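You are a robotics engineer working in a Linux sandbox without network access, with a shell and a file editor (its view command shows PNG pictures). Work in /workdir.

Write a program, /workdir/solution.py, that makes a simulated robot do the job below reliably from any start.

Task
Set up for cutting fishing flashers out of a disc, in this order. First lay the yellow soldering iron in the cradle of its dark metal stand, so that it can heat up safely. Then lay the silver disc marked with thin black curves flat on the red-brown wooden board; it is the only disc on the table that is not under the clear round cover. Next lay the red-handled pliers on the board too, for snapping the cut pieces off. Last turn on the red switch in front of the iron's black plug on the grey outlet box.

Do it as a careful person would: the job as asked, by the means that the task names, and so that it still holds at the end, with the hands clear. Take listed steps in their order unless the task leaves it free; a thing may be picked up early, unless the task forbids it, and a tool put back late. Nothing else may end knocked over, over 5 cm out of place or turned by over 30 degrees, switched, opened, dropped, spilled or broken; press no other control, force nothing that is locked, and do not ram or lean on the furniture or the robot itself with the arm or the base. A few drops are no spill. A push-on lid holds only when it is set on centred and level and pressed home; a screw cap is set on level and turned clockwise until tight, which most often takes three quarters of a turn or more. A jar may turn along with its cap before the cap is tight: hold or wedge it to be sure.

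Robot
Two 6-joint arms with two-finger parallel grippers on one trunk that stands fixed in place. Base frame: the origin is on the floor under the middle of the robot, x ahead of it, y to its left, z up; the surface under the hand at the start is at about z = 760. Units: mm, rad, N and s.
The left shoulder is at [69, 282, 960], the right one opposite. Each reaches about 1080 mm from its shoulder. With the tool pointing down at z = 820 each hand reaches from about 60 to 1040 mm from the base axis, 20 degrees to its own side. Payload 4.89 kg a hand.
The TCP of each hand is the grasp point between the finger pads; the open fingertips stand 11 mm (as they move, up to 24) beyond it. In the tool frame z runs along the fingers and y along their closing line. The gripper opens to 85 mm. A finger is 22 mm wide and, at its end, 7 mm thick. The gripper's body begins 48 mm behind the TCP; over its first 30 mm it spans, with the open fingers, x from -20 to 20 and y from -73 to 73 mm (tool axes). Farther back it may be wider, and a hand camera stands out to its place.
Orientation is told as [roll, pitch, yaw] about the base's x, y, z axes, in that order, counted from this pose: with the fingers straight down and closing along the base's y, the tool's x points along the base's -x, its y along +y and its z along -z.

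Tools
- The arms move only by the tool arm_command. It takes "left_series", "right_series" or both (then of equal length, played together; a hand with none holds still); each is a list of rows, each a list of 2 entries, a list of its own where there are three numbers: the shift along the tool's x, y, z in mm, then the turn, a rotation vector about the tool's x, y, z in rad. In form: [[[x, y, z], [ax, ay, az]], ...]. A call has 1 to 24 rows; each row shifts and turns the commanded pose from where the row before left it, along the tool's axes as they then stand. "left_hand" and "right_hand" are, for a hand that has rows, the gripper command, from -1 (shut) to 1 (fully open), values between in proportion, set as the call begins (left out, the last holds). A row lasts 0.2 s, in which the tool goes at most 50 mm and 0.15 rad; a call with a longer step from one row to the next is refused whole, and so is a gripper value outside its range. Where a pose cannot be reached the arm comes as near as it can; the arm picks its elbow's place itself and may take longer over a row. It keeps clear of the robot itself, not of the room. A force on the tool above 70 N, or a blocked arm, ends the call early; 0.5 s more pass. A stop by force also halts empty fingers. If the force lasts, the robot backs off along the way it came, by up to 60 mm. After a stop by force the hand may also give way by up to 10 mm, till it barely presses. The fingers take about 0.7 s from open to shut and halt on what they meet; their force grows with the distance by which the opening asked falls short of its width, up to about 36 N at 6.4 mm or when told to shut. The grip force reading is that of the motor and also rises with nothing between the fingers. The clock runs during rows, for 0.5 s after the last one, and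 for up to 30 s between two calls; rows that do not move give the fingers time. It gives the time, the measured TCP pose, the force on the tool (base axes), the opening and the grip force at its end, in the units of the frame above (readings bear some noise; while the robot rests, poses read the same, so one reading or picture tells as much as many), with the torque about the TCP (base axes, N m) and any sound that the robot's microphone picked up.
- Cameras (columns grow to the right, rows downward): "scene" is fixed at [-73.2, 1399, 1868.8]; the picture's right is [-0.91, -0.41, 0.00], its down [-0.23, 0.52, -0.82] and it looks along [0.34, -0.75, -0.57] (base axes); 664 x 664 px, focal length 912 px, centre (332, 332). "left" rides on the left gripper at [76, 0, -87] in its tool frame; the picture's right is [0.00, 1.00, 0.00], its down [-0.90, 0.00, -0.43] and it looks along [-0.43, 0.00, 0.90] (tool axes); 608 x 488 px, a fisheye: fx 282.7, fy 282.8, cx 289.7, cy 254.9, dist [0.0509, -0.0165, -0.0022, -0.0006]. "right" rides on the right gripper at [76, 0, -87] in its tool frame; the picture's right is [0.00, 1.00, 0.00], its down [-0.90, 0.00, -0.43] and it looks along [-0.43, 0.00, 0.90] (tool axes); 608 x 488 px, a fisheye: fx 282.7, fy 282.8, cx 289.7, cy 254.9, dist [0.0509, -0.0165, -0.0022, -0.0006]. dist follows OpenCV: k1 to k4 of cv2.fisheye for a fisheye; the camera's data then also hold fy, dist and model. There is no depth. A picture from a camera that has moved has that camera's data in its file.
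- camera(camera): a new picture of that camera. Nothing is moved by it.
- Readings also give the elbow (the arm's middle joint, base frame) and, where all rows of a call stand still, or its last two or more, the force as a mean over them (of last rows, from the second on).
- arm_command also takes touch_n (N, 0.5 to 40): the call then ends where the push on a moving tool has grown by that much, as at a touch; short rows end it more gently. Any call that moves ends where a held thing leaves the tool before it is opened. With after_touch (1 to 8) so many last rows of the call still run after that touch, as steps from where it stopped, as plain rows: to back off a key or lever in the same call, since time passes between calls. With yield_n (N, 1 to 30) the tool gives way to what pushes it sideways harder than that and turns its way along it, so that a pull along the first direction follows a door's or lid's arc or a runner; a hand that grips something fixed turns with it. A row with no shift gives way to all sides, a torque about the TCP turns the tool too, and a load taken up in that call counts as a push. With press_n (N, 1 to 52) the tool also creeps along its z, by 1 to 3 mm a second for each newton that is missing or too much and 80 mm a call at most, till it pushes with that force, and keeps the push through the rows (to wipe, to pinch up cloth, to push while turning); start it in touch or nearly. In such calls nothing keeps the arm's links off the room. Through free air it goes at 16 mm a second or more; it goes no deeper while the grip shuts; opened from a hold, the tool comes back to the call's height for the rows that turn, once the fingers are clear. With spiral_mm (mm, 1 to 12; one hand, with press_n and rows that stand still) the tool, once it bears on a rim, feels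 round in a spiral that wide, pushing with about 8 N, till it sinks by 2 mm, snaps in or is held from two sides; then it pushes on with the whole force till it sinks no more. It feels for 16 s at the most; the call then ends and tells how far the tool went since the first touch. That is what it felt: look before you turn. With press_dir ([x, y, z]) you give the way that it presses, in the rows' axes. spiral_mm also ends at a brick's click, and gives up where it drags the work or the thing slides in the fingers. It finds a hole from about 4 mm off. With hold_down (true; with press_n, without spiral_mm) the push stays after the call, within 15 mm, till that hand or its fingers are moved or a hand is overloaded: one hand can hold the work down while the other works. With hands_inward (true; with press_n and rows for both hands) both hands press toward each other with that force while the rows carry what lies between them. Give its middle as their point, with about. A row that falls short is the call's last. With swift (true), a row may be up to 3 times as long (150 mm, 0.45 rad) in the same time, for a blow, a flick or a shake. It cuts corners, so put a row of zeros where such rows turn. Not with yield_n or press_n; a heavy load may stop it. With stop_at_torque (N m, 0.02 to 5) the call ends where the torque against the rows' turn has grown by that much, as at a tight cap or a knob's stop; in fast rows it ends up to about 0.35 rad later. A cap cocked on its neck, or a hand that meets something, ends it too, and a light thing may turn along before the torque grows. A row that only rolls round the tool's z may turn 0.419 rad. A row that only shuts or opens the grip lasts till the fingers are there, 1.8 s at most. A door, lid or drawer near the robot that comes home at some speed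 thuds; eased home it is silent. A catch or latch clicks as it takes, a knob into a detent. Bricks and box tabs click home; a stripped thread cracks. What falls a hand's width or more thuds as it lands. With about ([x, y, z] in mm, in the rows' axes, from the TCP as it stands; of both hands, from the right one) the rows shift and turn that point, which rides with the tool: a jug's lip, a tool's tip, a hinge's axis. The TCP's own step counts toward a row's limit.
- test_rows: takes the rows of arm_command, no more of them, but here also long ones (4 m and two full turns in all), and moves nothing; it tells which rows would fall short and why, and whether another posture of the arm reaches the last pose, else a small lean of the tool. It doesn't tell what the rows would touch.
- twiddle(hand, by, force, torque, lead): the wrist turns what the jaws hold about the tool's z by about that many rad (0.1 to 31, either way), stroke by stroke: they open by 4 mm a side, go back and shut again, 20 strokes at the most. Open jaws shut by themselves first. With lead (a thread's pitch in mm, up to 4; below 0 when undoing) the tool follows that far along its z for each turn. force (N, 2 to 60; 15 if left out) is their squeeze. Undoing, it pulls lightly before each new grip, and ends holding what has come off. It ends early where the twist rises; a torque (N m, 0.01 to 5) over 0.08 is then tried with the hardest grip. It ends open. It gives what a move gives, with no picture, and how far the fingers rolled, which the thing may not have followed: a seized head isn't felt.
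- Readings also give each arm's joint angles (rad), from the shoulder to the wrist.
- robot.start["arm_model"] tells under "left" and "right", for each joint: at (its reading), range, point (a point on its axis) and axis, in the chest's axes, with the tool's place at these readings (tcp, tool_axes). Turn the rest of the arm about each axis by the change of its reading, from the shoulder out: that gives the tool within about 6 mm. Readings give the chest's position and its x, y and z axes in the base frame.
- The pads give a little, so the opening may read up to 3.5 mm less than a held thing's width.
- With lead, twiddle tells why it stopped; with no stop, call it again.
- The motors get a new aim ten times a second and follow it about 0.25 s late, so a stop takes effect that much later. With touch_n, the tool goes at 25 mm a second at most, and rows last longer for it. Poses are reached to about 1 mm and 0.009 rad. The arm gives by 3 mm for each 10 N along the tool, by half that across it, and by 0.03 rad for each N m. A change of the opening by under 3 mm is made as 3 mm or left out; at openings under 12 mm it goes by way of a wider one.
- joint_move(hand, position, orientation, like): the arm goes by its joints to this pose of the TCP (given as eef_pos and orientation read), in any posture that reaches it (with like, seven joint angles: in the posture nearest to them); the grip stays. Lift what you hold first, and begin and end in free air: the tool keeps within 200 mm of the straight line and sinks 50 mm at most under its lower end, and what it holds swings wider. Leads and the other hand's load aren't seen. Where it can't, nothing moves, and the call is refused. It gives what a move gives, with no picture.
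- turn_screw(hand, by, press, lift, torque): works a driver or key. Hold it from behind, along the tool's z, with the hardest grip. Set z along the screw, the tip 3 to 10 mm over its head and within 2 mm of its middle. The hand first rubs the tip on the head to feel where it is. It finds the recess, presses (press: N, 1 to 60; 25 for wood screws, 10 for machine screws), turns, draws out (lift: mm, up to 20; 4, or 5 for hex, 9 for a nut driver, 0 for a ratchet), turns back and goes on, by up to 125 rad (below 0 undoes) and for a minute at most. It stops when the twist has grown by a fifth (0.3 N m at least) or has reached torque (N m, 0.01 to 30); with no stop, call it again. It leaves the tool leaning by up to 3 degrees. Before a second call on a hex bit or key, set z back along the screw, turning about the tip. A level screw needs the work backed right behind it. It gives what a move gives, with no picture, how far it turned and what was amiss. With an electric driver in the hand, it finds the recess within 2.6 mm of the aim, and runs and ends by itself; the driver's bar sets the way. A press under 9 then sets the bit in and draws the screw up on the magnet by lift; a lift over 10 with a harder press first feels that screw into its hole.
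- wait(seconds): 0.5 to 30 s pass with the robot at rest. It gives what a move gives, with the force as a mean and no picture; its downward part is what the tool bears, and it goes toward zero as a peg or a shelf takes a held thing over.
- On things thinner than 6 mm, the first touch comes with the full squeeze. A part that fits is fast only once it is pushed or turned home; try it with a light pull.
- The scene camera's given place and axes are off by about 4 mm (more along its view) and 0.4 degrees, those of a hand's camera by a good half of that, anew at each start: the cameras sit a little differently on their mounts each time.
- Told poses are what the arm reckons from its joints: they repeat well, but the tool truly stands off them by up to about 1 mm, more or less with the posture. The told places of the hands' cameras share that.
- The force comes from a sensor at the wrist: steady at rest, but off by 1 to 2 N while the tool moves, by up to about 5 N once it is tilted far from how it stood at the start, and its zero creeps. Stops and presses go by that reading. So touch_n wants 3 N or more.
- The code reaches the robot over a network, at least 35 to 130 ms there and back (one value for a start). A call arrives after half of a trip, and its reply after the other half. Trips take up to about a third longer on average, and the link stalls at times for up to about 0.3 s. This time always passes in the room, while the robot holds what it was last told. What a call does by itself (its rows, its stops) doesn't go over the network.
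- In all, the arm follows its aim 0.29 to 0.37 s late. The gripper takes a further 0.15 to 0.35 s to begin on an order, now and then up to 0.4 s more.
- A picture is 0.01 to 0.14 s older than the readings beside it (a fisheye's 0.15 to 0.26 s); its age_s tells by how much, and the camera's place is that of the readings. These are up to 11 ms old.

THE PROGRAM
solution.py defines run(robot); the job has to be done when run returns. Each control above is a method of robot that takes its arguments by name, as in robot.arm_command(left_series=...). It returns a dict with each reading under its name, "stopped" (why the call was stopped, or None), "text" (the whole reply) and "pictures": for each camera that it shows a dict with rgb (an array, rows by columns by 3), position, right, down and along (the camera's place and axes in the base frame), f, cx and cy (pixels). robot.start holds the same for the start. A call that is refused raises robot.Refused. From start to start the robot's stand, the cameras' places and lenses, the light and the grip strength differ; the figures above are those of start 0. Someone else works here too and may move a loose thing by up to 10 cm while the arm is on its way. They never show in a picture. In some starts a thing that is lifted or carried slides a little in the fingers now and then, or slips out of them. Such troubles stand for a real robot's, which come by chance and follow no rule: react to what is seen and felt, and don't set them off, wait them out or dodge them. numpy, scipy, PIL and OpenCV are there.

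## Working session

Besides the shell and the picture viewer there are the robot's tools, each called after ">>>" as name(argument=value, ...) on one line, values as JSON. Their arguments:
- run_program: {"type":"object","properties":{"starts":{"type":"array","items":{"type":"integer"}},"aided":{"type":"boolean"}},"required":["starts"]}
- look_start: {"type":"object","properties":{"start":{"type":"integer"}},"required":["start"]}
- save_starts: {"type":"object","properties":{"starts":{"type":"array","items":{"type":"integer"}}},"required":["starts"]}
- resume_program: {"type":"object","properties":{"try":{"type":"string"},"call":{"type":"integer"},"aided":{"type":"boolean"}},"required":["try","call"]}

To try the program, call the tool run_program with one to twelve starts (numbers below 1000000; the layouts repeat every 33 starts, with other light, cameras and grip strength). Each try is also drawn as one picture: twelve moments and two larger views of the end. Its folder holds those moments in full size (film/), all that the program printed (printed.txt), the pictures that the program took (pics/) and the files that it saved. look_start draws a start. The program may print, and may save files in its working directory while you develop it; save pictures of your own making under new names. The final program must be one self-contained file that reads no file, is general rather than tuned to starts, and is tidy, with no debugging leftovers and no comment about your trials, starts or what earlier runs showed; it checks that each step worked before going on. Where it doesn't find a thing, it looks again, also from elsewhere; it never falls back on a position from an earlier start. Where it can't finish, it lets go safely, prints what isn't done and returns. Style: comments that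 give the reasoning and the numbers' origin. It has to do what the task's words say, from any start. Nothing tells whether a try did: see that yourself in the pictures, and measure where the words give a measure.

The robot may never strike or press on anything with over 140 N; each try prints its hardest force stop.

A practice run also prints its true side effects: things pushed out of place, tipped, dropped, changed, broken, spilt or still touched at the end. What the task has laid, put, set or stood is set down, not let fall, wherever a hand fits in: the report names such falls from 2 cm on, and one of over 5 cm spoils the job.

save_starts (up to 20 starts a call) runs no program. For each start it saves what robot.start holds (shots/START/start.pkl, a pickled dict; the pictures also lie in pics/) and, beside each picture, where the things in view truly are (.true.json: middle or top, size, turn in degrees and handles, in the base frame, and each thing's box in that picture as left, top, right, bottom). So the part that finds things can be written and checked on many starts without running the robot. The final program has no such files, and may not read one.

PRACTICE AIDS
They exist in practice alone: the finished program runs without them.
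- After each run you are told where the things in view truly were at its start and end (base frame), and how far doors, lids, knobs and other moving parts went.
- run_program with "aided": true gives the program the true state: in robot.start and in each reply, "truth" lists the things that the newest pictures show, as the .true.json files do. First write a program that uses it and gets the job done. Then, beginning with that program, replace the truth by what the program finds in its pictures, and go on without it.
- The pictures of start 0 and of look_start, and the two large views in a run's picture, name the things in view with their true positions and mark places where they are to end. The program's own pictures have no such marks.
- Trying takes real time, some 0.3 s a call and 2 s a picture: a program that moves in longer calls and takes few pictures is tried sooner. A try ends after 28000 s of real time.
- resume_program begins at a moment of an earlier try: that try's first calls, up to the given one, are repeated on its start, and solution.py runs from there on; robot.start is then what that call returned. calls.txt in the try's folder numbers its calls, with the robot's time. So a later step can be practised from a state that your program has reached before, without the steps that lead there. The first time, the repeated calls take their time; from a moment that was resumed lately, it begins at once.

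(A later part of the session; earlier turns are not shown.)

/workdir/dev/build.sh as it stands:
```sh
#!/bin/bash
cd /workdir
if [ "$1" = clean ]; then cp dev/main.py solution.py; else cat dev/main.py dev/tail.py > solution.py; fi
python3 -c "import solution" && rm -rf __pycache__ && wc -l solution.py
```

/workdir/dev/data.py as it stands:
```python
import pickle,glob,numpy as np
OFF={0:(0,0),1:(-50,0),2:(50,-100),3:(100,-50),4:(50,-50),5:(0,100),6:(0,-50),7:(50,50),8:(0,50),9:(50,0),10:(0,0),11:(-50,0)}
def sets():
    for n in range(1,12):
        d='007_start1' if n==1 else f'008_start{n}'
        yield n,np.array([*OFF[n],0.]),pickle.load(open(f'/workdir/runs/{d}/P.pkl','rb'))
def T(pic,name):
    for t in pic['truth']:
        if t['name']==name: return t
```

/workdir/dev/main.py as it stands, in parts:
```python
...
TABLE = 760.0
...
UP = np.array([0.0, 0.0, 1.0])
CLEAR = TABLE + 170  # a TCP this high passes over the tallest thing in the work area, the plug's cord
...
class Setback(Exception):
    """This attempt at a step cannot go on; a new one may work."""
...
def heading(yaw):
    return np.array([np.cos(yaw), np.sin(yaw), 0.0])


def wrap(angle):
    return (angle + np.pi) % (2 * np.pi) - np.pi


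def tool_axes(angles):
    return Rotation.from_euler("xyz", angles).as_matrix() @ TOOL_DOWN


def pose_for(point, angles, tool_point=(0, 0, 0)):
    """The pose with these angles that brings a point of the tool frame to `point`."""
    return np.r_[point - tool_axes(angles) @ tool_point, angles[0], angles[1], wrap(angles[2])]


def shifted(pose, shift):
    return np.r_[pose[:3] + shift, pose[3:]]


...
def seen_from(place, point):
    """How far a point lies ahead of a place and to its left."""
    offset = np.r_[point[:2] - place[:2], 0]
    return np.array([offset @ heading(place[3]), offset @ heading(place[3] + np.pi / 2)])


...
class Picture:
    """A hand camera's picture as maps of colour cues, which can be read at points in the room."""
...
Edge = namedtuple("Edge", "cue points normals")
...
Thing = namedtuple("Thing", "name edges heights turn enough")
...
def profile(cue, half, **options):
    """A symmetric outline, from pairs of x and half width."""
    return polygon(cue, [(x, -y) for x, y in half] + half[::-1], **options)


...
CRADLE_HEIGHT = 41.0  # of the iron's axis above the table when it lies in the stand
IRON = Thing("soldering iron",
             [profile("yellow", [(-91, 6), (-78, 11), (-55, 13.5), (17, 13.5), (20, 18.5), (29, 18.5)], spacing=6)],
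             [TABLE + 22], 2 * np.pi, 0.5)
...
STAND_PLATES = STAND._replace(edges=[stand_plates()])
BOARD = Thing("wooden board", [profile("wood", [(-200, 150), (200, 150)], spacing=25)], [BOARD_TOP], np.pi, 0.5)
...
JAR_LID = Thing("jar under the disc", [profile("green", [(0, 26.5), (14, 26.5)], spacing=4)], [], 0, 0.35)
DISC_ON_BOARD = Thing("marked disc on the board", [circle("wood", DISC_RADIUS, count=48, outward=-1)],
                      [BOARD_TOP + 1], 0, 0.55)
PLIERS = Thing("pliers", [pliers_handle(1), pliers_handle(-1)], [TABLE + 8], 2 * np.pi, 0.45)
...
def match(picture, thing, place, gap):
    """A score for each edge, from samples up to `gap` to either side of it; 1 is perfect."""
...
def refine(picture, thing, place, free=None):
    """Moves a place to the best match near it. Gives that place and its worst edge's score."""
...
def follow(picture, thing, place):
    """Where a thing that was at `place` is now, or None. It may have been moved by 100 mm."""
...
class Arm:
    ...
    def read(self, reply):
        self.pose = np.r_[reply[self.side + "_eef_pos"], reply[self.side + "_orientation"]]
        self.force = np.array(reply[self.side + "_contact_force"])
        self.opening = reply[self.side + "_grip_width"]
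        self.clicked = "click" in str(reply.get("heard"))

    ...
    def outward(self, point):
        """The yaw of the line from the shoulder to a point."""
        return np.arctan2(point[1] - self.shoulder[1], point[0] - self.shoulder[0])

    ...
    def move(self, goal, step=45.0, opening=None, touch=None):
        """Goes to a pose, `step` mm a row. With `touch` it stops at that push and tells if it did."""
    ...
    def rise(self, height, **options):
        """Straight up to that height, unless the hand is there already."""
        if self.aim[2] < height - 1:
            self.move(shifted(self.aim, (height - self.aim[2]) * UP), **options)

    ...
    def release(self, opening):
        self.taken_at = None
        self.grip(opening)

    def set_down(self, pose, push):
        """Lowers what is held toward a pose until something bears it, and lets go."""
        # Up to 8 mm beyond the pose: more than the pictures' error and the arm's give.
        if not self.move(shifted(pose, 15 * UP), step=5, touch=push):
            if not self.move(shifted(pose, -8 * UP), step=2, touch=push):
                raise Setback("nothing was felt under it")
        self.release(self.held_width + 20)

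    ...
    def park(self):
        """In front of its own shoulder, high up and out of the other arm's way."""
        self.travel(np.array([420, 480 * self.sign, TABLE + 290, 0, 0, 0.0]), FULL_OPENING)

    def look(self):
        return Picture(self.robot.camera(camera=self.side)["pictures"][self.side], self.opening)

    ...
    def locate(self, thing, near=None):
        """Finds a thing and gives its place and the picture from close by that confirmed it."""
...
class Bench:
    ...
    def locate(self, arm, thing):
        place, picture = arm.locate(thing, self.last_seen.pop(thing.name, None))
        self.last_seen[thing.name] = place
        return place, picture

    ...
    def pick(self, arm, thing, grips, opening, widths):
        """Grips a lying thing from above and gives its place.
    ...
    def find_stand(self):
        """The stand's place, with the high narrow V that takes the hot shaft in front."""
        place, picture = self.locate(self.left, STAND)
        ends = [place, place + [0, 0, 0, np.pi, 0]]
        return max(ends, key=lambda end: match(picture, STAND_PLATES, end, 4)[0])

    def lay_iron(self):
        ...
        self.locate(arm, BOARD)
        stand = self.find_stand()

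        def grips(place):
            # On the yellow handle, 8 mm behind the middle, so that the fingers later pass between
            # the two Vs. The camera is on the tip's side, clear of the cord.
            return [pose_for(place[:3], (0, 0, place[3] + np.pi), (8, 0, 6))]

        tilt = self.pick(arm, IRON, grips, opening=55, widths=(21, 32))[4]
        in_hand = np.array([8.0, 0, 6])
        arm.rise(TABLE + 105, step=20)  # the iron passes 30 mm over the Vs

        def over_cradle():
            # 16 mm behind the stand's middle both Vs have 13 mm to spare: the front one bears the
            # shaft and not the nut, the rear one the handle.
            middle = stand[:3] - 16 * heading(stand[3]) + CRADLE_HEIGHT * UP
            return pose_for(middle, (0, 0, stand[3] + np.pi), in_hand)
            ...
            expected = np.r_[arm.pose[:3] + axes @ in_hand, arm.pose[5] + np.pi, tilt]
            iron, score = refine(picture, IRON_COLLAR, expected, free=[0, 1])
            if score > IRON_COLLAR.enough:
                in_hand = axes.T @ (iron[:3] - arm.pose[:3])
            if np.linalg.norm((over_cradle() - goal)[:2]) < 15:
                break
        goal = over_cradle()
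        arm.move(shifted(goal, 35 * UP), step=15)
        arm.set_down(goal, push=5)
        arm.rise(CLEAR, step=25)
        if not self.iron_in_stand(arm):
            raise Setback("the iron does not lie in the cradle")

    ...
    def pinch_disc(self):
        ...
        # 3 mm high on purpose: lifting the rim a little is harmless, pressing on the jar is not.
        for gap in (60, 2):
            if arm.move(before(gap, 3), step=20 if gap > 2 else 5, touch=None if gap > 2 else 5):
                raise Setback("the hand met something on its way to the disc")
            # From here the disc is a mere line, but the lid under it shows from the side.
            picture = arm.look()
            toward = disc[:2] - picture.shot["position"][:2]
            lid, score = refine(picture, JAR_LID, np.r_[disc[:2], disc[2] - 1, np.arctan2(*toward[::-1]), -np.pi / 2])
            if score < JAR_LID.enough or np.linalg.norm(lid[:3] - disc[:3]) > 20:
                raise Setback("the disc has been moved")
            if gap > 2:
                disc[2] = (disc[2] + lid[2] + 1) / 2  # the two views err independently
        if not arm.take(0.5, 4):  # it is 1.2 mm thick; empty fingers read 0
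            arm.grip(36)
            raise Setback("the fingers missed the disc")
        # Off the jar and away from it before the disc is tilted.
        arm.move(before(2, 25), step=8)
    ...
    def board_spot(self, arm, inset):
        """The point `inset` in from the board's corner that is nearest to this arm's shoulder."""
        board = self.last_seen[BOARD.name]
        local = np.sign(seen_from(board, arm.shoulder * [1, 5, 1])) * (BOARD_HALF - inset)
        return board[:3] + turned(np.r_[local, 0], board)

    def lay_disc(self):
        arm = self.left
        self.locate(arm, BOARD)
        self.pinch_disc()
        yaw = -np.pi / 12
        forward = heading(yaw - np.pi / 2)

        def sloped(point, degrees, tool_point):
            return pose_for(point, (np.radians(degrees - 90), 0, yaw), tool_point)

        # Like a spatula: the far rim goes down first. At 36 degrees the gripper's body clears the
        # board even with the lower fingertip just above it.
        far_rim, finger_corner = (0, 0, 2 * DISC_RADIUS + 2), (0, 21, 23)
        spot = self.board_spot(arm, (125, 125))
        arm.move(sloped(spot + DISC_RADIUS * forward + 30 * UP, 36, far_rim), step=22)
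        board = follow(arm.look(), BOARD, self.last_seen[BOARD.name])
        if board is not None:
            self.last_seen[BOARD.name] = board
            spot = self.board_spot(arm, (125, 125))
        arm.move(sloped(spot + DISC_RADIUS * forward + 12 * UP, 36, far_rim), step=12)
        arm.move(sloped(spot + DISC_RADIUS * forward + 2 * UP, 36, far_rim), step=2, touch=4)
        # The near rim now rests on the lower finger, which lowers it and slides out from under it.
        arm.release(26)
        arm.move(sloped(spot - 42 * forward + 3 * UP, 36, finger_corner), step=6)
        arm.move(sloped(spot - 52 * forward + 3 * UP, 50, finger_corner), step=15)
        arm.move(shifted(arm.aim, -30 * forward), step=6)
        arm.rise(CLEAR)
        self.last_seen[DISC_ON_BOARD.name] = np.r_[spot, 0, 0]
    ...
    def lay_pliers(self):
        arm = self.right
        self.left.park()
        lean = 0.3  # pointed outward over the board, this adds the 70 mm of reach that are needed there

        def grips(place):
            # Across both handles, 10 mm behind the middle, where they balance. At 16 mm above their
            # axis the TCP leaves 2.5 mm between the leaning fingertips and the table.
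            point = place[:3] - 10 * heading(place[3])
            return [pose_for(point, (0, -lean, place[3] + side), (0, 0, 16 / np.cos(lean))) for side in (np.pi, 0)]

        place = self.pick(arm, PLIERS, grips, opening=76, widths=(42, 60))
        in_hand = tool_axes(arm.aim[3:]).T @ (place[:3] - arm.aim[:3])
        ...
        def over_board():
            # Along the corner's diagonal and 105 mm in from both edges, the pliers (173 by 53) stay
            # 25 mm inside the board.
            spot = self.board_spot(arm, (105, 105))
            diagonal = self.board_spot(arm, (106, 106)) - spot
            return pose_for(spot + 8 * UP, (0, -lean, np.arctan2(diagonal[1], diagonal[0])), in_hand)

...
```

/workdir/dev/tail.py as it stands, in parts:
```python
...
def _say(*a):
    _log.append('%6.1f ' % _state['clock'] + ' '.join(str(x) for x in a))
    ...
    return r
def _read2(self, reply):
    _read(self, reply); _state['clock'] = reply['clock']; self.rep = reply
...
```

>>> run_program(starts=[1])

```text
start 1: the program crashed; ended at 125 s after 69 calls; force stops 0; side effects: iron is still touched; picture: runs/010_start1/film.png
truly, at the start (base frame, mm): soldering iron middle [662.0, 103.0, 782.0], turned -90.0 degrees; iron stand cradle top [450.0, -10.0, 784.0], turned -90.0 degrees; marked disc middle [360.0, 270.0, 847.0], turned -90.0 degrees; teak board middle [650.0, 335.0, 766.0], turned -90.0 degrees; pliers middle [573.0, -393.0, 768.0], turned -72.0 degrees; first outlet switch middle [701.0, -247.0, 802.0], turned to -14.0 degrees (shut -14.0, open 14.0); brass wool middle [555.0, -215.0, 785.0], turned -70.0 degrees; tip cleaner pot middle [555.0, -215.0, 779.0], turned -70.0 degrees; bead jar lid middle [360.0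, 270.0, 839.0], turned -90.0 degrees; second outlet switch middle [701.0, -350.0, 802.0], turned to -14.0 degrees (shut -14.0, open 14.0); soldering iron plug middle [775.0, -247.0, 827.0], turned -90.0 degrees; fume fan plug middle [775.0, -350.0, 827.0], turned -90.0 degrees; bead jar middle [360.0, 270.0, 801.0], turned -90.0 degrees; third outlet switch middle [701.0, -453.0, 802.0], turned to -14.0 degrees (shut -14.0, open 14.0); iron stand middle [450.0, 0.0, 787.0], turned -90.0 degrees; dusty carbon filter middle [869.0, 310.0, 854.0], turned -90.0 degrees
truly, at the end (base frame, mm): soldering iron middle [641.0, 91.0, 852.0], turned -108.0 degrees; iron stand cradle top [450.0, -10.0, 784.0], turned -90.0 degrees; teak board middle [650.0, 335.0, 766.0], turned -90.0 degrees; pliers middle [573.0, -393.0, 768.0], turned -72.0 degrees; first outlet switch middle [701.0, -247.0, 802.0], turned to -14.0 degrees (shut -14.0, open 14.0); iron stand middle [450.0, 0.0, 787.0], turned -90.0 degrees; soldering iron cord middle [771.0, -132.0, 793.0]; brass wool middle [555.0, -215.0, 785.0], turned -70.0 degrees; tip cleaner pot middle [555.0, -215.0, 779.0], turned -70.0 degrees; dusty carbon filter middle [869.0, 310.0, 854.0], turned -90.0 degrees; fume fan switch middle [910.0, 270.0, 916.0], turned to -14.0 degrees (shut -14.0, open 14.0); bead jar middle [360.0, 270.0, 801.0], turned -90.0 degrees; fume fan middle [898.0, 310.0, 835.0], turned -90.0 degrees; soldering iron plug middle [775.0, -247.0, 827.0], turned -90.0 degrees; third outlet switch middle [701.0, -453.0, 802.0], turned to -14.0 degrees (shut -14.0, open 14.0); fume fan cord middle [945.0, -153.0, 789.0]
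truly, parts that move: first outlet switch turns from -14 (shut) to 14 (open) degrees: -14 at the start, -14 to -14 on the way, -14 at the end; second outlet switch turns from -14 (shut) to 14 (open) degrees: -14 at the start, -14 to -14 on the way, -14 at the end; third outlet switch turns from -14 (shut) to 14 (open) degrees: -14 at the start, -14 to -14 on the way, -14 at the end; fume fan switch turns from -14 (shut) to 14 (open) degrees: -14 at the start, -14 to -14 on the way, -14 at the end
Setback: the stand is no longer in view.
Setback: the stand is no longer in view.
Traceback (most recent call last):
  File "solution.py", line 788, in run
    _run(robot)
    ~~~~^^^^^^^
  File "solution.py", line 744, in run
    while steps and attempt(bench, steps[0][1]):
                    ~~~~~~~^^^^^^^^^^^^^^^^^^^^
  File "solution.py", line 733, in attempt
    arm.recover()
    ~~~~~~~~~~~^^
  File "solution.py", line 383, in recover
    self.move(shifted(home, 70 * UP), step=25)
    ~~~~~~~~~^^^^^^^^^^^^^^^^^^^^^^^^^^^^^^^^^
  File "solution.py", line 772, in _move2
    return _move(self, goal, **k)
  File "solution.py", line 340, in move
    raise Setback(f"the {self.side} arm did not get there ({stopped or 'out of reach'})")
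<run_path>.Setback: the left arm did not get there (out of reach)
```

```bash
cd /workdir && cut -c1-210 runs/010_start1/log.txt | head -60; ls runs/010_start1/pics | head -20
```

```text
   2.2 R move [ 420. -480. 1050.] [0. 0. 0.] {'opening': 85.0} err [-0.2  0.4  0.6] F [ 0.3  0.  -0.3] w 85.2 el 2.09  
   4.1 L move [ 711.8  270.  1129.8] [  0.  -11.5   0. ] {'opening': 85.0} err [-0.3  0.7 -0.3] F [-0.1 -0.1 -0.2] w 85.2 el 1.34  
   4.1 L PICTURE 1 w 85.2
   4.1   search wooden board 420 [649.3 333.1 772.0 89.6deg] s=0.97
   5.9 L move [ 691.6  333.1 1105. ] [0. 0. 0.] {'opening': 85.0} err [-0.2  0.4 -0.4] F [ 0.7 -0.1  0. ] w 85.2 el 1.30  
   5.9 L PICTURE 2 w 85.2
   5.9   search wooden board 130 [648.9 333.5 772.0 89.9deg] s=0.97
   7.5 L move [ 711.8  270.  1129.8] [  0.  -11.5   0. ] {'opening': 85.0} err [-0.5 -0.4  0.1] F [-0.1  0.6 -0.4] w 85.2 el 1.35  
   7.5 L PICTURE 3 w 85.2
   7.5   search iron stand 420 [566.3 171.4 760.0 177.9deg] s=0.69
  11.4 L move [622.3 171.4 930. ] [0. 0. 0.] {'opening': 85.0} err [-0.2  0.3  0.1] F [0.3 0.4 0.1] w 85.2 el 1.69  
  12.5 L move [622.3 171.4 923. ] [0. 0. 0.] {} err [-0.2  0.5  0. ] F [0.2 0.2 0.7] w 85.2 el 1.70  
  12.5 L PICTURE 4 w 85.2
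  12.5   search iron stand 130 [578.3 170.8 760.0 -179.9deg] s=0.59
  14.0 L move [622.3 171.4 930. ] [0. 0. 0.] {} err [-0.3  0.3 -0.3] F [ 0.5  0.4 -0.1] w 85.2 el 1.70  
  16.1 L move [ 711.8  270.  1129.8] [  0.  -11.5   0. ] {'opening': 85.0} err [-0.1  0.  -0.6] F [-0.1  0.3 -0.4] w 85.2 el 1.35  
  16.1 L PICTURE 5 w 85.2
  16.1   search soldering iron 420 [660.6 98.5 782.0 89.0deg] s=0.72
  21.7 L move [716.6  98.5 945. ] [0. 0. 0.] {'opening': 85.0} err [-0.1 -0.3 -0.4] F [0.3 0.3 0. ] w 85.2 el 1.27  
  21.7 L PICTURE 6 w 85.2
  21.7   search soldering iron 130 [661.8 103.8 782.0 89.0deg] s=0.81
  21.7   refine soldering iron [661.8 103.8 782.0 89.0deg] -> [661.8 103.7 782.0 88.9deg] s=0.81
  25.5 L move [661.7  95.7 930. ] [  0.    0.  -91.1] {'opening': 55} err [0.2 0.  0.7] F [0.6 0.1 0.2] w 55.2 el 1.46  
  26.8 L move [661.7  95.7 858. ] [  0.    0.  -91.1] {} err [-0.3  0.   0.4] F [0.  0.4 0.4] w 55.2 el 1.54  
  26.8 L PICTURE 7 w 55.2
  26.8   refine soldering iron [661.8 103.7 782.0 88.9deg] -> [661.3 98.7 782.0 90.8deg] s=0.73
  26.8   refine soldering iron [661.3 98.7 782.0 90.8deg] -> [661.3 98.3 782.0 90.7deg] s=0.73
  30.8 L move [661.4  90.3 788. ] [  0.    0.  -89.3] {'step': 5, 'touch': 4} err [ 0.2 -0.9  0. ] F [0.  0.4 0.1] w 55.2 el 1.57  
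  30.8 L PICTURE 8 w 55.2
  30.8   refine soldering iron [661.3 98.3 782.0 90.7deg] -> [662.4 95.8 782.0 90.3deg] s=0.89
  30.8   refine soldering iron [662.4 95.8 782.0 90.3deg] -> [662.5 95.6 782.0 90.1deg] s=0.89
  33.4 L grip 0 -> 26.4 F [-0.1  0.2  0.3] 
  35.1 L move [661.4  90.3 865. ] [  0.    0.  -89.3] {'step': 20} err [-0.2 -0.6 -0.2] F [-0.1  0.  -1.5] w 26.4 el 1.52  
  40.4 L move [554.3 170.8 865. ] [   0.     0.  -179.9] {'step': 25} err [ 0.7 -0.9 -0.2] F [ 0.6 -0.3 -1.2] w 26.4 el 1.94  
  40.4 L PICTURE 9 w 26.4
  40.4   refine iron stand [578.3 170.8 760.0 0.1deg] -> [578.6 171.8 760.0 -2.7deg] s=0.37
  40.4   search iron stand 130 [642.0 168.4 760.0 7.4deg] s=0.60
  40.4   refine iron's collar [563.0 169.9 858.8 0.1deg] -> [559.8 168.5 858.8 0.1deg] s=0.66
  42.4 L move [621.2 167.1 865. ] [   0.     0.  -172.6] {'step': 25} err [ 0.2 -0.3  0. ] F [-0.1  0.3 -1.5] w 26.4 el 1.76  
  42.4 L PICTURE 10 w 26.4
  42.4   refine iron stand [642.0 168.4 760.0 7.4deg] -> [636.4 171.7 760.0 0.3deg] s=0.41
  42.4   search iron stand 130 [756.6 181.9 760.0 6.9deg] s=0.54
  47.5 L move [661.4  90.3 858. ] [  0.    0.  -89.3] {'step': 25} err [ 0.3 -0.5 -0.5] F [-0.3  0.5 -1.3] w 26.4 el 1.53  
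  54.1 L move [661.4  90.3 785. ] [  0.    0.  -89.3] {'step': 3, 'touch': 4} err [ 0.2 -0.7  3.2] F [-0.1 -0.2  0.5] w 26.4 el 1.58  stopped in row 1 (left hand): the force on the tool changed by as much
  55.6 L grip 51.4 -> 52.0 F [0.3 0.2 0.2] 
  57.7 L move [661.6  89.6 930. ] [  0.2  -0.1 -89.5] {'step': 25} err [ 0.8 -0.2  0. ] F [ 0.3  0.3 -0.3] w 52.0 el 1.46  
  61.1 L move [ 691.3  333.5 1105. ] [0. 0. 0.] {'opening': 85.0} err [-0.4  0.5  0.1] F [ 0.2  0.2 -0.3] w 84.8 el 1.30  
  61.1 L PICTURE 11 w 84.8
  61.1   search wooden board 130 [649.1 333.4 772.0 89.9deg] s=0.97
  63.6 L move [698.  168.4 930. ] [0. 0. 0.] {'opening': 85.0} err [ 0.2  0.3 -0.3] F [0.2 0.3 0.2] w 85.2 el 1.45  
  64.8 L move [698.  168.4 923. ] [0. 0. 0.] {} err [ 0.   0.3 -0.1] F [-0.2  0.1  0.6] w 84.8 el 1.46  
  64.8 L PICTURE 12 w 84.8
  64.8   search iron stand 130 [566.1 171.0 760.0 0.2deg] s=0.65
  66.5 L move [698.  168.4 930. ] [0. 0. 0.] {} err [ 0.3  0.3 -0.2] F [ 0.1  0.2 -0.2] w 85.2 el 1.45  
  67.8 L move [622. 171. 930.] [0. 0. 0.] {'opening': 85.0} err [ 0.3 -0.   0.1] F [0.4 0.4 0.4] w 85.2 el 1.69  
  68.9 L move [622. 171. 923.] [0. 0. 0.] {} err [ 0.2 -0.  -0.3] F [0.2 0.2 0.6] w 84.8 el 1.70  
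  68.9 L PICTURE 13 w 84.8
  68.9   search iron stand 130 [578.0 170.9 760.0 -179.9deg] s=0.58
  70.5 L move [622. 171. 930.] [0. 0. 0.] {} err [0.1 0.1 0.4] F [-0.1  0.4  0.1] w 85.2 el 1.69  
  72.1 L move [718.4  95.6 945. ] [0. 0. 0.] {'opening': 85.0} err [ 0.5  0.6 -0.8] F [-0.2  0.6  0.3] w 84.8 el 1.25  
000_left.json
000_left.png
000_right.json
000_right.png
000_scene.json
000_scene.png
003_left.json
003_left.png
007_left.json
007_left.png
009_left.json
009_left.png
014_left.json
014_left.png
017_left.json
017_left.png
021_left.json
021_left.png
026_left.json
026_left.png
```

```bash
cd /workdir && cut -c1-230 runs/010_start1/log.txt | tail -9; tail -5 runs/010_start1/calls.txt | cut -c1-300; cat runs/010_start1/pics/021_left.json
```

```text
  91.1   refine iron stand [578.0 170.9 760.0 0.1deg] -> [579.3 172.8 760.0 -2.4deg] s=0.40
  91.1   search iron stand 130 [626.7 147.6 760.0 -0.8deg] s=0.64
  91.1   refine iron's collar [562.1 171.4 858.9 0.4deg] -> [555.7 170.0 858.9 0.4deg] s=0.65
 110.0 L move [609.2 149.2 865. ] [  0.    0.  179.2] {'step': 25} err [-2.2  2.9 -0.3] F [ 0.3 -0.1 -0.8] w 26.4 el 1.77  
 110.0 L PICTURE 18 w 26.4
 110.0   refine iron stand [626.7 147.6 760.0 -0.8deg] -> [624.9 146.1 760.0 -2.1deg] s=0.41
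 110.0   search iron stand 130 [737.2 135.2 760.0 168.9deg] s=0.48
 125.1 SETBACK the left arm did not get there (out of reach)
 125.1 L move [660.5  90.8 858. ] [  0.    0.  -90.1] {'step': 25} err [-22.3 -10.    0.6] F [ 0.1  1.  -0.7] w 26.4 el 1.58  
65 110.0 s arm_command
66 110.1 s camera
67 116.0 s arm_command
68 121.6 s arm_command
69 125.1 s arm_command
{"position": [639.9, 98.3, 1032.0], "right": [-0.0028, 1.0, -0.0004], "down": [0.903, 0.0027, 0.4299], "along": [0.4299, 0.0008, -0.903], "f": 282.7, "cx": 289.7, "cy": 254.9, "fy": 282.8, "dist": [0.0509, -0.0165, -0.0022, -0.0006], "model": "fisheye", "age_s": 0.175}
```

```bash
cd /workdir && cat > dev/edit.py <<'E'
def sub(pairs,path='/workdir/dev/main.py'):
    s=open(path).read()
    for a,b in pairs:
        assert s.count(a)==1,(s.count(a),a)
        s=s.replace(a,b)
    open(path,'w').write(s)
E
python3 - <<'E'
import sys; sys.path.insert(0,'dev')
from edit import sub
sub([
('from collections import namedtuple\n','from collections import namedtuple\nfrom contextlib import suppress\n'),
('CLEAR = TABLE + 170','CLEAR = TABLE + 160'),
('''    return np.r_[point - tool_axes(angles) @ tool_point, angles[0], angles[1], wrap(angles[2])]''','''    return np.r_[point - tool_axes(angles) @ tool_point, angles]'''),
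('''            "dark": -np.log(g) / 0.4,''','''            "dark": (1 - reddish) * np.log(grey.mean() / g) / 0.4,  # dark grey, unlike the board'''),
('''IRON = Thing("soldering iron",
             [profile("yellow", [(-91, 6), (-78, 11), (-55, 13.5), (17, 13.5), (20, 18.5), (29, 18.5)], spacing=6)],
             [TABLE + 22], 2 * np.pi, 0.5)
IRON_COLLAR = Thing("iron's collar", [profile("yellow", [(19, 18.5), (29, 18.5)], spacing=3)], [], 2 * np.pi, 0.3)
STAND = Thing("iron stand", [profile("dark", [(-95, 37.5), (95, 37.5)], z=6, spacing=12)], [TABLE], np.pi, 0.55)
''','''IRON = Thing("soldering iron", [iron_handle()], [TABLE + 22], 2 * np.pi, 0.5)
IRON_COLLAR = Thing("iron's collar", [part(iron_handle(), lambda x, y: x > 17)], [], 2 * np.pi, 0.4)
# Both halves of the base must fit, which the corner of a shadow or of a box does not achieve.
STAND_BASE = profile("dark", [(-95, 37.5), (95, 37.5)], z=6, spacing=12)
STAND = Thing("iron stand", [part(STAND_BASE, lambda x, y: y > 0), part(STAND_BASE, lambda x, y: y < 0)],
              [TABLE], np.pi, 0.55)
'''),
('''def pliers_handle(side):''','''def part(edge, chosen):
    keep = chosen(edge.points[:, 0], edge.points[:, 1])
    return Edge(edge.cue, edge.points[keep], edge.normals[keep])


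def iron_handle():
    """The yellow part's outline at the height of its axis; in front it arches over the 26 mm nut."""
    half = [(-91, 6), (-78, 11), (-55, 13.5), (17, 13.5), (20, 18.5), (29.5, 18.5)]
    edge = profile("yellow", half, spacing=5)
    x, y, z = edge.points.T
    z += (x > 29) * np.sqrt(np.maximum(13 ** 2 - y ** 2, 0))
    return edge


def pliers_handle(side):'''),
('''        self.pose = np.r_[reply[self.side + "_eef_pos"], reply[self.side + "_orientation"]]''','''        self.pose = self.unwound(np.r_[reply[self.side + "_eef_pos"], reply[self.side + "_orientation"]])'''),
('''        """Rows that blend position and angles evenly; the yaw never winds through half a turn."""''','''        """Rows that blend position and angles evenly."""'''),
('''    def reaches(self, *poses):
        """Whether the arm can go through these poses, with 10 mm of reach to spare at the last."""
        path = [self.aim, *poses, shifted(poses[-1], 10 * heading(self.outward(poses[-1])))]
        rows = [row for a, b in zip(path, path[1:]) for row in self.rows(a, b, 4)]
''','''    def twist(self, pose):
        """About the last joint's angle at a pose; the arm's sideways offset adds some 0.2 rad."""
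        return wrap(pose[5] - self.outward(pose) - 0.2 * self.sign)

    def unwound(self, pose):
        """The same pose with its yaw in the last joint's range, so that no move passes its end."""
        return np.r_[pose[:5], self.outward(pose) + 0.2 * self.sign + self.twist(pose)]

    def reaches(self, *poses):
        """Whether the arm can go through these poses, with some reach and twist to spare."""
        if abs(self.twist(poses[-1])) > 2.8:  # the joint ends at 3.05
            return False
        beyond = shifted(poses[-1], 10 * heading(self.outward(poses[-1])))
        path = [self.aim, *map(self.unwound, (*poses, beyond))]
        rows = [row for a, b in zip(path, path[1:]) for row in self.rows(a, b, 4)]
'''),
('''        turn = np.abs(goal[3:] - self.aim[3:]).sum()
''','''        goal = self.unwound(goal)
        turn = np.abs(goal[3:] - self.aim[3:]).sum()
'''),
('''self.pose.copy() if stopped or missed else goal.copy()''','''self.pose.copy() if stopped or missed else goal'''),
('''        if self.taken_at is not None:
            home = self.taken_at
            self.rise(home[2] + 70, step=20)
            self.move(shifted(home, 70 * UP), step=25)
            self.move(shifted(home, -3 * UP), step=3, touch=4)
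            self.release(self.held_width + 25)
        fingers = tool_axes(self.aim[3:])[:, 2]
        if fingers[2] > -0.7 and self.aim[2] < CLEAR:  # a level hand may have a finger under the disc
            self.move(shifted(self.aim, -60 * fingers), step=15)
        self.rise(CLEAR, step=25)
''','''        if self.taken_at is not None:
            home = self.taken_at
            with suppress(Setback):
                self.rise(home[2] + 70, step=20)
                self.move(shifted(home, 70 * UP), step=25)
            with suppress(Setback):
                self.move(shifted(self.aim, (home[2] - 3 - self.aim[2]) * UP), step=3, touch=4)
            self.release(self.held_width + 25)
        fingers = tool_axes(self.aim[3:])[:, 2]
        with suppress(Setback):
            if fingers[2] > -0.7 and self.aim[2] < CLEAR:  # a level hand may have a finger under the disc
                self.move(shifted(self.aim, -60 * fingers), step=15)
            self.rise(CLEAR, step=25)
'''),
('abs(goal[5] - arm.aim[5]) < 0.3','abs(wrap(goal[5] - arm.aim[5])) < 0.3'),
('''        stand = self.find_stand()
''','''        stand = self.find_stand()
'''),
])
E
cat > /tmp/b.py <<'E'
import sys; sys.path.insert(0,'dev')
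from data import *; from main import *
np.set_printoptions(suppress=True,precision=1,linewidth=200)
print('iron0 iron0b | collar in hand (iron2, iron3) | stand with iron in hand, plates right/wrong | board with disc, pliers | lid | disc on board | pliers on board')
for n,o,P in sets():
    if n in(2,3): continue
    pic=lambda k:Picture(P[k],P[k]['tcp'][2]); s='%2d'%n
    for k,th in (('iron0',IRON),('iron0b',IRON),('iron2',IRON_COLLAR),('iron3',IRON_COLLAR)):
        c=np.array(T(P[k],'soldering iron')['centre']); p,sc=refine(pic(k),th,np.r_[c+[0,3,0],np.pi/2,0],free=[0,1]); s+=' %5.1f s%.2f'%(p[1]-c[1],sc)
    c=o+[500,0,760]; p,sc=refine(pic('iron3'),STAND,np.r_[c,np.pi/2,0]); s+=' | %s s%.2f'%((p[:2]-c[:2]),sc)
    p,sc=refine(pic('stand'),STAND,np.r_[c,np.pi/2,0]); s+=' s%.2f %.2f/%.2f'%(sc,match(pic('stand'),STAND_PLATES,p,4)[0],match(pic('stand'),STAND_PLATES,p+[0,0,0,np.pi,0],4)[0])
    c=o+[700,335,772]
    for k in 'disc5','pl4':
        if k in P: p,sc=refine(pic(k),BOARD,np.r_[c,np.pi/2,0]); s+=' | %s s%.2f'%((p[:2]-c[:2]),sc)
    c=o+[410,270,846]
    for k in 'disc1','disc4':
        t=c[:2]-P[k]['position'][:2]; p,sc=refine(pic(k),JAR_LID,np.r_[c,np.arctan2(t[1],t[0]),-np.pi/2]); s+=' | %s s%.2f'%((p[:3]-c),sc)
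    c=np.array(T(P['disc11'],'marked disc')['centre']); p,sc=refine(pic('disc11'),DISC_ON_BOARD,np.r_[c,0,0]); s+=' | %s s%.2f'%((p[:3]-c),sc)
    t=T(P['pl5'],'pliers'); c=np.array(t['centre']); p,sc=refine(pic('pl5'),PLIERS,np.r_[c,np.radians(t['yaw']),0]); s+=' | z%d s%.2f'%(c[2],sc)
    print(s)
E
python3 /tmp/b.py
```

```text
iron0 iron0b | collar in hand (iron2, iron3) | stand with iron in hand, plates right/wrong | board with disc, pliers | lid | disc on board | pliers on board
 1   0.3 s0.72  -2.9 s0.69  -4.7 s0.87  -5.0 s0.87 | [-1.1 -2.5] s0.75 s0.92 0.41/-0.04 | [ 2.  11.5] s0.55 | [2.4 1.6] s0.63 | [-115.2 -674.9  -90.1] s0.34 | [-1.   1.4 -3.3] s0.81 | [-2.1 -2.3  1.8] s1.00 | z780 s0.86
 4  -1.7 s0.90  -2.4 s0.79  -4.3 s0.88  -5.4 s0.87 | [-0.1 -2.5] s0.78 s0.92 0.39/-0.10 | [ 1.6 11.2] s0.50 | [-1.2 -0.6] s0.68 | [ 1.   0.1 -2.7] s0.19 | [ 2.8  7.7 -1.8] s0.88 | [-1.  -2.2 -0.2] s1.00 | z768 s0.00
 5  -0.9 s0.93  -6.2 s0.69  -0.9 s0.05  -1.4 s0.07 | [-1.9 -2. ] s0.71 s0.89 0.46/-0.04 | [ 4.3 -2.9] s0.53 | [ 1.5 -4.4] s0.51 | [  5.5  -0.4 -11. ] s0.38 | [ 2.1  1.8 -1.7] s0.77 | [ 2.4 -0.6  4.3] s1.00 | z780 s0.86
 6  -2.6 s0.92  -3.3 s0.72  -5.9 s0.88  -5.5 s0.89 | [-4.  -0.3] s0.74 s0.92 0.42/-0.13 | [ 1.5 -2.8] s0.53 | [ 0.4  1.7 -1.1] s0.22 | [0.1 5.4 0.6] s0.86 | [-3.3 -2.9  1.1] s1.00 | z768 s0.93
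 7  -0.7 s0.90   0.1 s0.81  -2.7 s0.89  -3.6 s0.90 | [-0.4  2.2] s0.78 s0.92 0.43/0.03 | [-0.2 15.4] s0.53 | [0.  2.9] s0.52 | [ 1.2  3.9 -2.9] s0.19 | [ 1.2 13.  -1.1] s0.81 | [-4.9 -1.7  4.6] s1.00 | z780 s0.90
 8  -2.9 s0.82  -4.2 s0.80  -5.9 s0.84  -7.5 s0.87 | [-0.7 -3. ] s0.80 s0.92 0.44/-0.04 | [ 4.  -3.3] s0.54 | [-4.5 -1.8] s0.58 | [ 5.7  2.4 -1.4] s0.25 | [ 1.2 -0.1 -2. ] s0.87 | [-0.3 -3.4  1.3] s1.00 | z780 s0.94
 9   1.2 s0.88  -4.5 s0.85  -8.5 s0.85  -1.8 s0.09 | [-2.2  4.4] s0.61 s0.92 0.72/0.02 | [1.6 9.1] s0.53 | [-2.5  3.4 11.9] s0.01 | [ 1.5  8.  -3. ] s0.83 | [-1.9  0.4  7.2] s1.00 | z768 s-0.12
10  -2.1 s0.91  -7.2 s0.68  -2.7 s0.06  -1.8 s0.06 | [-2.6 -5.7] s0.74 s0.91 0.41/-0.09 | [ 3.1 -5.5] s0.52 | [-3.6 -0.1] s0.62 | [ 6.9  2.4 -1. ] s0.27 | [ 4.9  2.7 -0.6] s0.79 | [ 2.6 -3.2  3.2] s1.00 | z780 s0.83
11   0.2 s0.91   1.3 s0.66  -0.8 s0.90  -1.2 s0.89 | [2.4 3.6] s0.80 s0.92 0.40/0.01 | [ 2.3 16.9] s0.53 | [15.5 -6.7 11.6] s0.03 | [ 0.2 13.2 -2.2] s0.87 | [-3.9  0.4  2.9] s1.00 | z768 s0.96
```

```bash
cd /workdir && python3 - <<'E'
import sys; sys.path.insert(0,'dev')
from edit import sub
s=open('dev/main.py').read()
a=s.index('        tilt = self.pick(arm, IRON'); b=s.index('        arm.set_down(goal, push=5)\n        arm.rise(CLEAR')
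s=s[:a]+'''        iron = self.pick(arm, IRON, grips, opening=55, widths=(21, 32))
        ahead = seen_from(arm.pose[[0, 1, 2, 5]], iron)[0]  # of the iron's middle, away from the camera
        carry = TABLE + 105  # the iron passes 30 mm over the Vs

        def in_cradle():
            # 16 mm behind the stand's middle the front V bears the shaft, 13 mm clear of the nut.
            middle = stand[:3] - 16 * heading(stand[3]) + CRADLE_HEIGHT * UP
            return pose_for(middle, (0, 0, stand[3] + np.pi), (-ahead, 0, 6))

        arm.rise(carry, step=20)
        goal = in_cradle()
        arm.move(np.r_[goal[:2], carry, goal[3:]], step=25)
        # The stand may have been moved and the iron may have slid. One picture shows both, so
        # the camera's own error cancels.
        picture = arm.look()
        stand, score = refine(picture, STAND, stand, free=[0, 1])
        if score < 0.5:
            raise Setback("the stand has been moved")
        held = [np.r_[arm.pose[:3] + (ahead + slid) * heading(arm.pose[5]) - 6 * UP, arm.pose[5] + np.pi, 0]
                for slid in (-14, -7, 0, 7, 14)]
        iron, score = max((refine(picture, IRON_COLLAR, place, free=[0, 1]) for place in held), key=lambda fit: fit[1])
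        if score > IRON_COLLAR.enough:
            ahead = seen_from(arm.pose[[0, 1, 2, 5]], iron)[0]
        goal = in_cradle()
        arm.move(shifted(goal, 35 * UP), step=15)
'''+s[b:]
open('dev/main.py','w').write(s)
sub([
('(17, 13.5), (20, 18.5), (29.5, 18.5)]','(16, 13.5), (18.5, 18.5), (28, 18.5)]'),
('z += (x > 29)','z += (x > 27.9)'),
('lambda x, y: x > 17)','lambda x, y: x > 16)'),
('''        board = follow(arm.look(), BOARD, self.last_seen[BOARD.name])
        if board is not None:
            self.last_seen[BOARD.name] = board
            spot = self.board_spot(arm, (125, 125))
''','''        self.confirm_board(arm)
'''),
('''        board = follow(arm.look(), BOARD, self.last_seen[BOARD.name])
        if board is not None:
            self.last_seen[BOARD.name] = board
            goal = over_board()
''','''        self.confirm_board(arm)
'''),
('''    def lay_disc(self):''','''    def confirm_board(self, arm):
        """From just above it a third of the board's outline shows, which scores 0.5 in its place."""
        if match(arm.look(), BOARD, self.last_seen[BOARD.name], 20)[0] < 0.3:
            raise Setback("the board has been moved")

    def lay_disc(self):'''),
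('disc[:3]) > 20:','disc[:3]) > 25:'),
('''        arm = self.right
        self.left.park()
''','''        arm = self.right
        self.locate(self.left, BOARD)
        self.left.park()
'''),
])
sub([('''def _read2''','''_match = match
def match(picture, thing, place, gap):
    r = _match(picture, thing, place, gap)
    if (thing is BOARD and gap == 20) or thing is STAND_PLATES: _say('  match', thing.name, '%.2f' % r[0])
    return r
def _read2''')],'/workdir/dev/tail.py')
E
dev/build.sh
```

```text
823 solution.py
```

>>> run_program(starts=[1])

```text
start 1: the program ran to its end; ended at 49 s after 45 calls; force stops 1, the hardest at 70 N; side effects: none; picture: runs/011_start1/film.png
truly, at the start (base frame, mm): soldering iron middle [662.0, 103.0, 782.0], turned -90.0 degrees; iron stand cradle top [450.0, -10.0, 784.0], turned -90.0 degrees; marked disc middle [360.0, 270.0, 847.0], turned -90.0 degrees; teak board middle [650.0, 335.0, 766.0], turned -90.0 degrees; pliers middle [573.0, -393.0, 768.0], turned -72.0 degrees; first outlet switch middle [701.0, -247.0, 802.0], turned to -14.0 degrees (shut -14.0, open 14.0); brass wool middle [555.0, -215.0, 785.0], turned -70.0 degrees; tip cleaner pot middle [555.0, -215.0, 779.0], turned -70.0 degrees; bead jar lid middle [360.0, 270.0, 839.0], turned -90.0 degrees; second outlet switch middle [701.0, -350.0, 802.0], turned to -14.0 degrees (shut -14.0, open 14.0); soldering iron plug middle [775.0, -247.0, 827.0], turned -90.0 degrees; fume fan plug middle [775.0, -350.0, 827.0], turned -90.0 degrees; bead jar middle [360.0, 270.0, 801.0], turned -90.0 degrees; third outlet switch middle [701.0, -453.0, 802.0], turned to -14.0 degrees (shut -14.0, open 14.0); iron stand middle [450.0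, 0.0, 787.0], turned -90.0 degrees; dusty carbon filter middle [869.0, 310.0, 854.0], turned -90.0 degrees
truly, at the end (base frame, mm): soldering iron middle [662.0, 103.0, 782.0], turned -90.0 degrees; iron stand cradle top [450.0, -10.0, 784.0], turned -90.0 degrees; marked disc middle [360.0, 270.0, 847.0], turned -90.0 degrees; teak board middle [650.0, 335.0, 766.0], turned -90.0 degrees; pliers middle [573.0, -393.0, 768.0], turned -72.0 degrees; first outlet switch middle [701.0, -247.0, 802.0], turned to -14.0 degrees (shut -14.0, open 14.0); bead jar lid middle [360.0, 270.0, 839.0], turned -90.0 degrees; bead jar middle [360.0, 270.0, 801.0], turned -90.0 degrees; steel dish middle [565.0, 650.0, 771.0], turned -87.0 degrees; pierced flasher leaf middle [566.0, 650.0, 765.0], turned -85.0 degrees; third outlet switch middle [701.0, -453.0, 802.0], turned to -14.0 degrees (shut -14.0, open 14.0); second outlet switch middle [701.0, -350.0, 802.0], turned to -14.0 degrees (shut -14.0, open 14.0); brass wool middle [555.0, -215.0, 785.0], turned -70.0 degrees; tip cleaner pot middle [555.0, -215.0, 779.0], turned -70.0 degrees; spindle cover middle [715.0, 635.0, 788.0], turned -90.0 degrees; red scrap tray middle [370.0, 800.0, 771.0], turned -90.0 degrees
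truly, parts that move: first outlet switch turns from -14 (shut) to 14 (open) degrees: -14 at the start, -14 to -14 on the way, -14 at the end; second outlet switch turns from -14 (shut) to 14 (open) degrees: -14 at the start, -14 to -14 on the way, -14 at the end; third outlet switch turns from -14 (shut) to 14 (open) degrees: -14 at the start, -14 to -14 on the way, -14 at the end; fume fan switch turns from -14 (shut) to 14 (open) degrees: -14 at the start, -14 to -14 on the way, -14 at the end; right tackle box latch turns from 0 (shut) to 80 (open) degrees: -0 at the start, -0 to -0 on the way, -0 at the end
Setback: the left arm did not get there (stopped in row 6 (left hand): the arm was blocked (hand on something outside); the commanded pose is now the measured one).
Setback: the left arm did not get there (stopped in row 9 (left hand): the arm was blocked (hand on something outside); the commanded pose is now the measured one).
Setback: the left arm did not get there (stopped in row 9 (left hand): the arm was blocked (hand on something outside); the commanded pose is now the measured one).
Setback: the left arm did not get there (stopped in row 9 (left hand): the arm was blocked (hand on something outside); the commanded pose is now the measured one).
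Setback: the left arm did not get there (stopped in row 9 (left hand): the force on the tool passed its limit at 70 N (the readings are from after the stop); the commanded pose is now the measured one).
Not done: lay the iron in its stand; lay the disc on the board; lay the pliers on the board; turn on the iron's switch.
```

```bash
cd /workdir && cut -c1-210 runs/011_start1/log.txt | head -24
```

```text
   2.2 R move [ 420. -480. 1050.] [0. 0. 0.] {'opening': 85.0} err [-0.2  0.4  0.6] F [ 0.3  0.  -0.3] w 85.2 el 2.09  
   4.1 L move [ 711.8  270.  1129.8] [  0.  -11.5   0. ] {'opening': 85.0} err [-0.3  0.2 -0.4] F [ 0.   0.2 -0.4] w 85.2 el 1.34  
   4.1 L PICTURE 1 w 85.2
   4.1   search wooden board 420 [650.4 332.4 772.0 89.5deg] s=0.97
   6.0 L move [ 692.7  332.4 1105. ] [0. 0. 0.] {'opening': 85.0} err [-0.5  0.4 -0.6] F [ 0.4 -0.2  0.1] w 85.2 el 1.30  
   6.0 L PICTURE 2 w 85.2
   6.0   search wooden board 130 [649.0 333.6 772.0 89.9deg] s=0.98
   7.6 L move [ 711.8  270.  1129.8] [  0.  -11.5   0. ] {'opening': 85.0} err [-0.6  0.4 -0.4] F [-0.1  0.7 -0.4] w 85.2 el 1.34  
   7.6 L PICTURE 3 w 85.2
   7.6   search iron stand 420 [965.0 326.8 760.0 89.9deg] s=0.45
   7.6   unreachable [1021.   326.8  923.     0.     0.     0. ]
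  11.0 SETBACK the left arm did not get there (stopped in row 6 (left hand): the arm was blocked (hand on something outside); the commanded pose is now the measured one)
  11.0 L move [974.5 325.9 944.5] [  0.  -14.3  -5.9] {'opening': 85.0} err [-133.5  -28.5   93.3] F [0.3 0.4 0.3] w 85.2 el 1.12  stopped in row 6 (left hand): the arm was blocked (hand on something o
  12.8 L move [ 691.3  333.6 1105. ] [0. 0. 0.] {'opening': 85.0} err [0.3 0.1 0.5] F [ 0.3  0.4 -0.1] w 85.2 el 1.30  
  12.8 L PICTURE 4 w 85.2
  12.8   search wooden board 130 [648.0 333.8 772.0 89.8deg] s=0.97
  14.5 L move [ 711.8  270.  1129.8] [  0.  -11.5   0. ] {'opening': 85.0} err [ 0.6 -0.6  1.2] F [ 0.2  0.4 -0.3] w 85.2 el 1.33  
  14.5 L PICTURE 5 w 85.2
  14.5   search iron stand 420 [930.7 700.8 760.0 174.9deg] s=0.63
  14.5   unreachable [986.6 700.8 923.    0.    0.    0. ]
  19.3 SETBACK the left arm did not get there (stopped in row 9 (left hand): the arm was blocked (hand on something outside); the commanded pose is now the measured one)
  19.3 L move [939.7 703.7 944.5] [  0.  -14.3  17.9] {'opening': 85.0} err [-106.3 -186.5   78.5] F [ 0.   0.1 -0.5] w 85.2 el 1.20  stopped in row 9 (left hand): the arm was blocked (hand on something o
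  21.4 L move [ 690.3  333.8 1105. ] [0. 0. 0.] {'opening': 85.0} err [-0.  -0.   0.6] F [ 0.3  0.1 -0.1] w 85.2 el 1.30  
  21.4 L PICTURE 6 w 85.2
```

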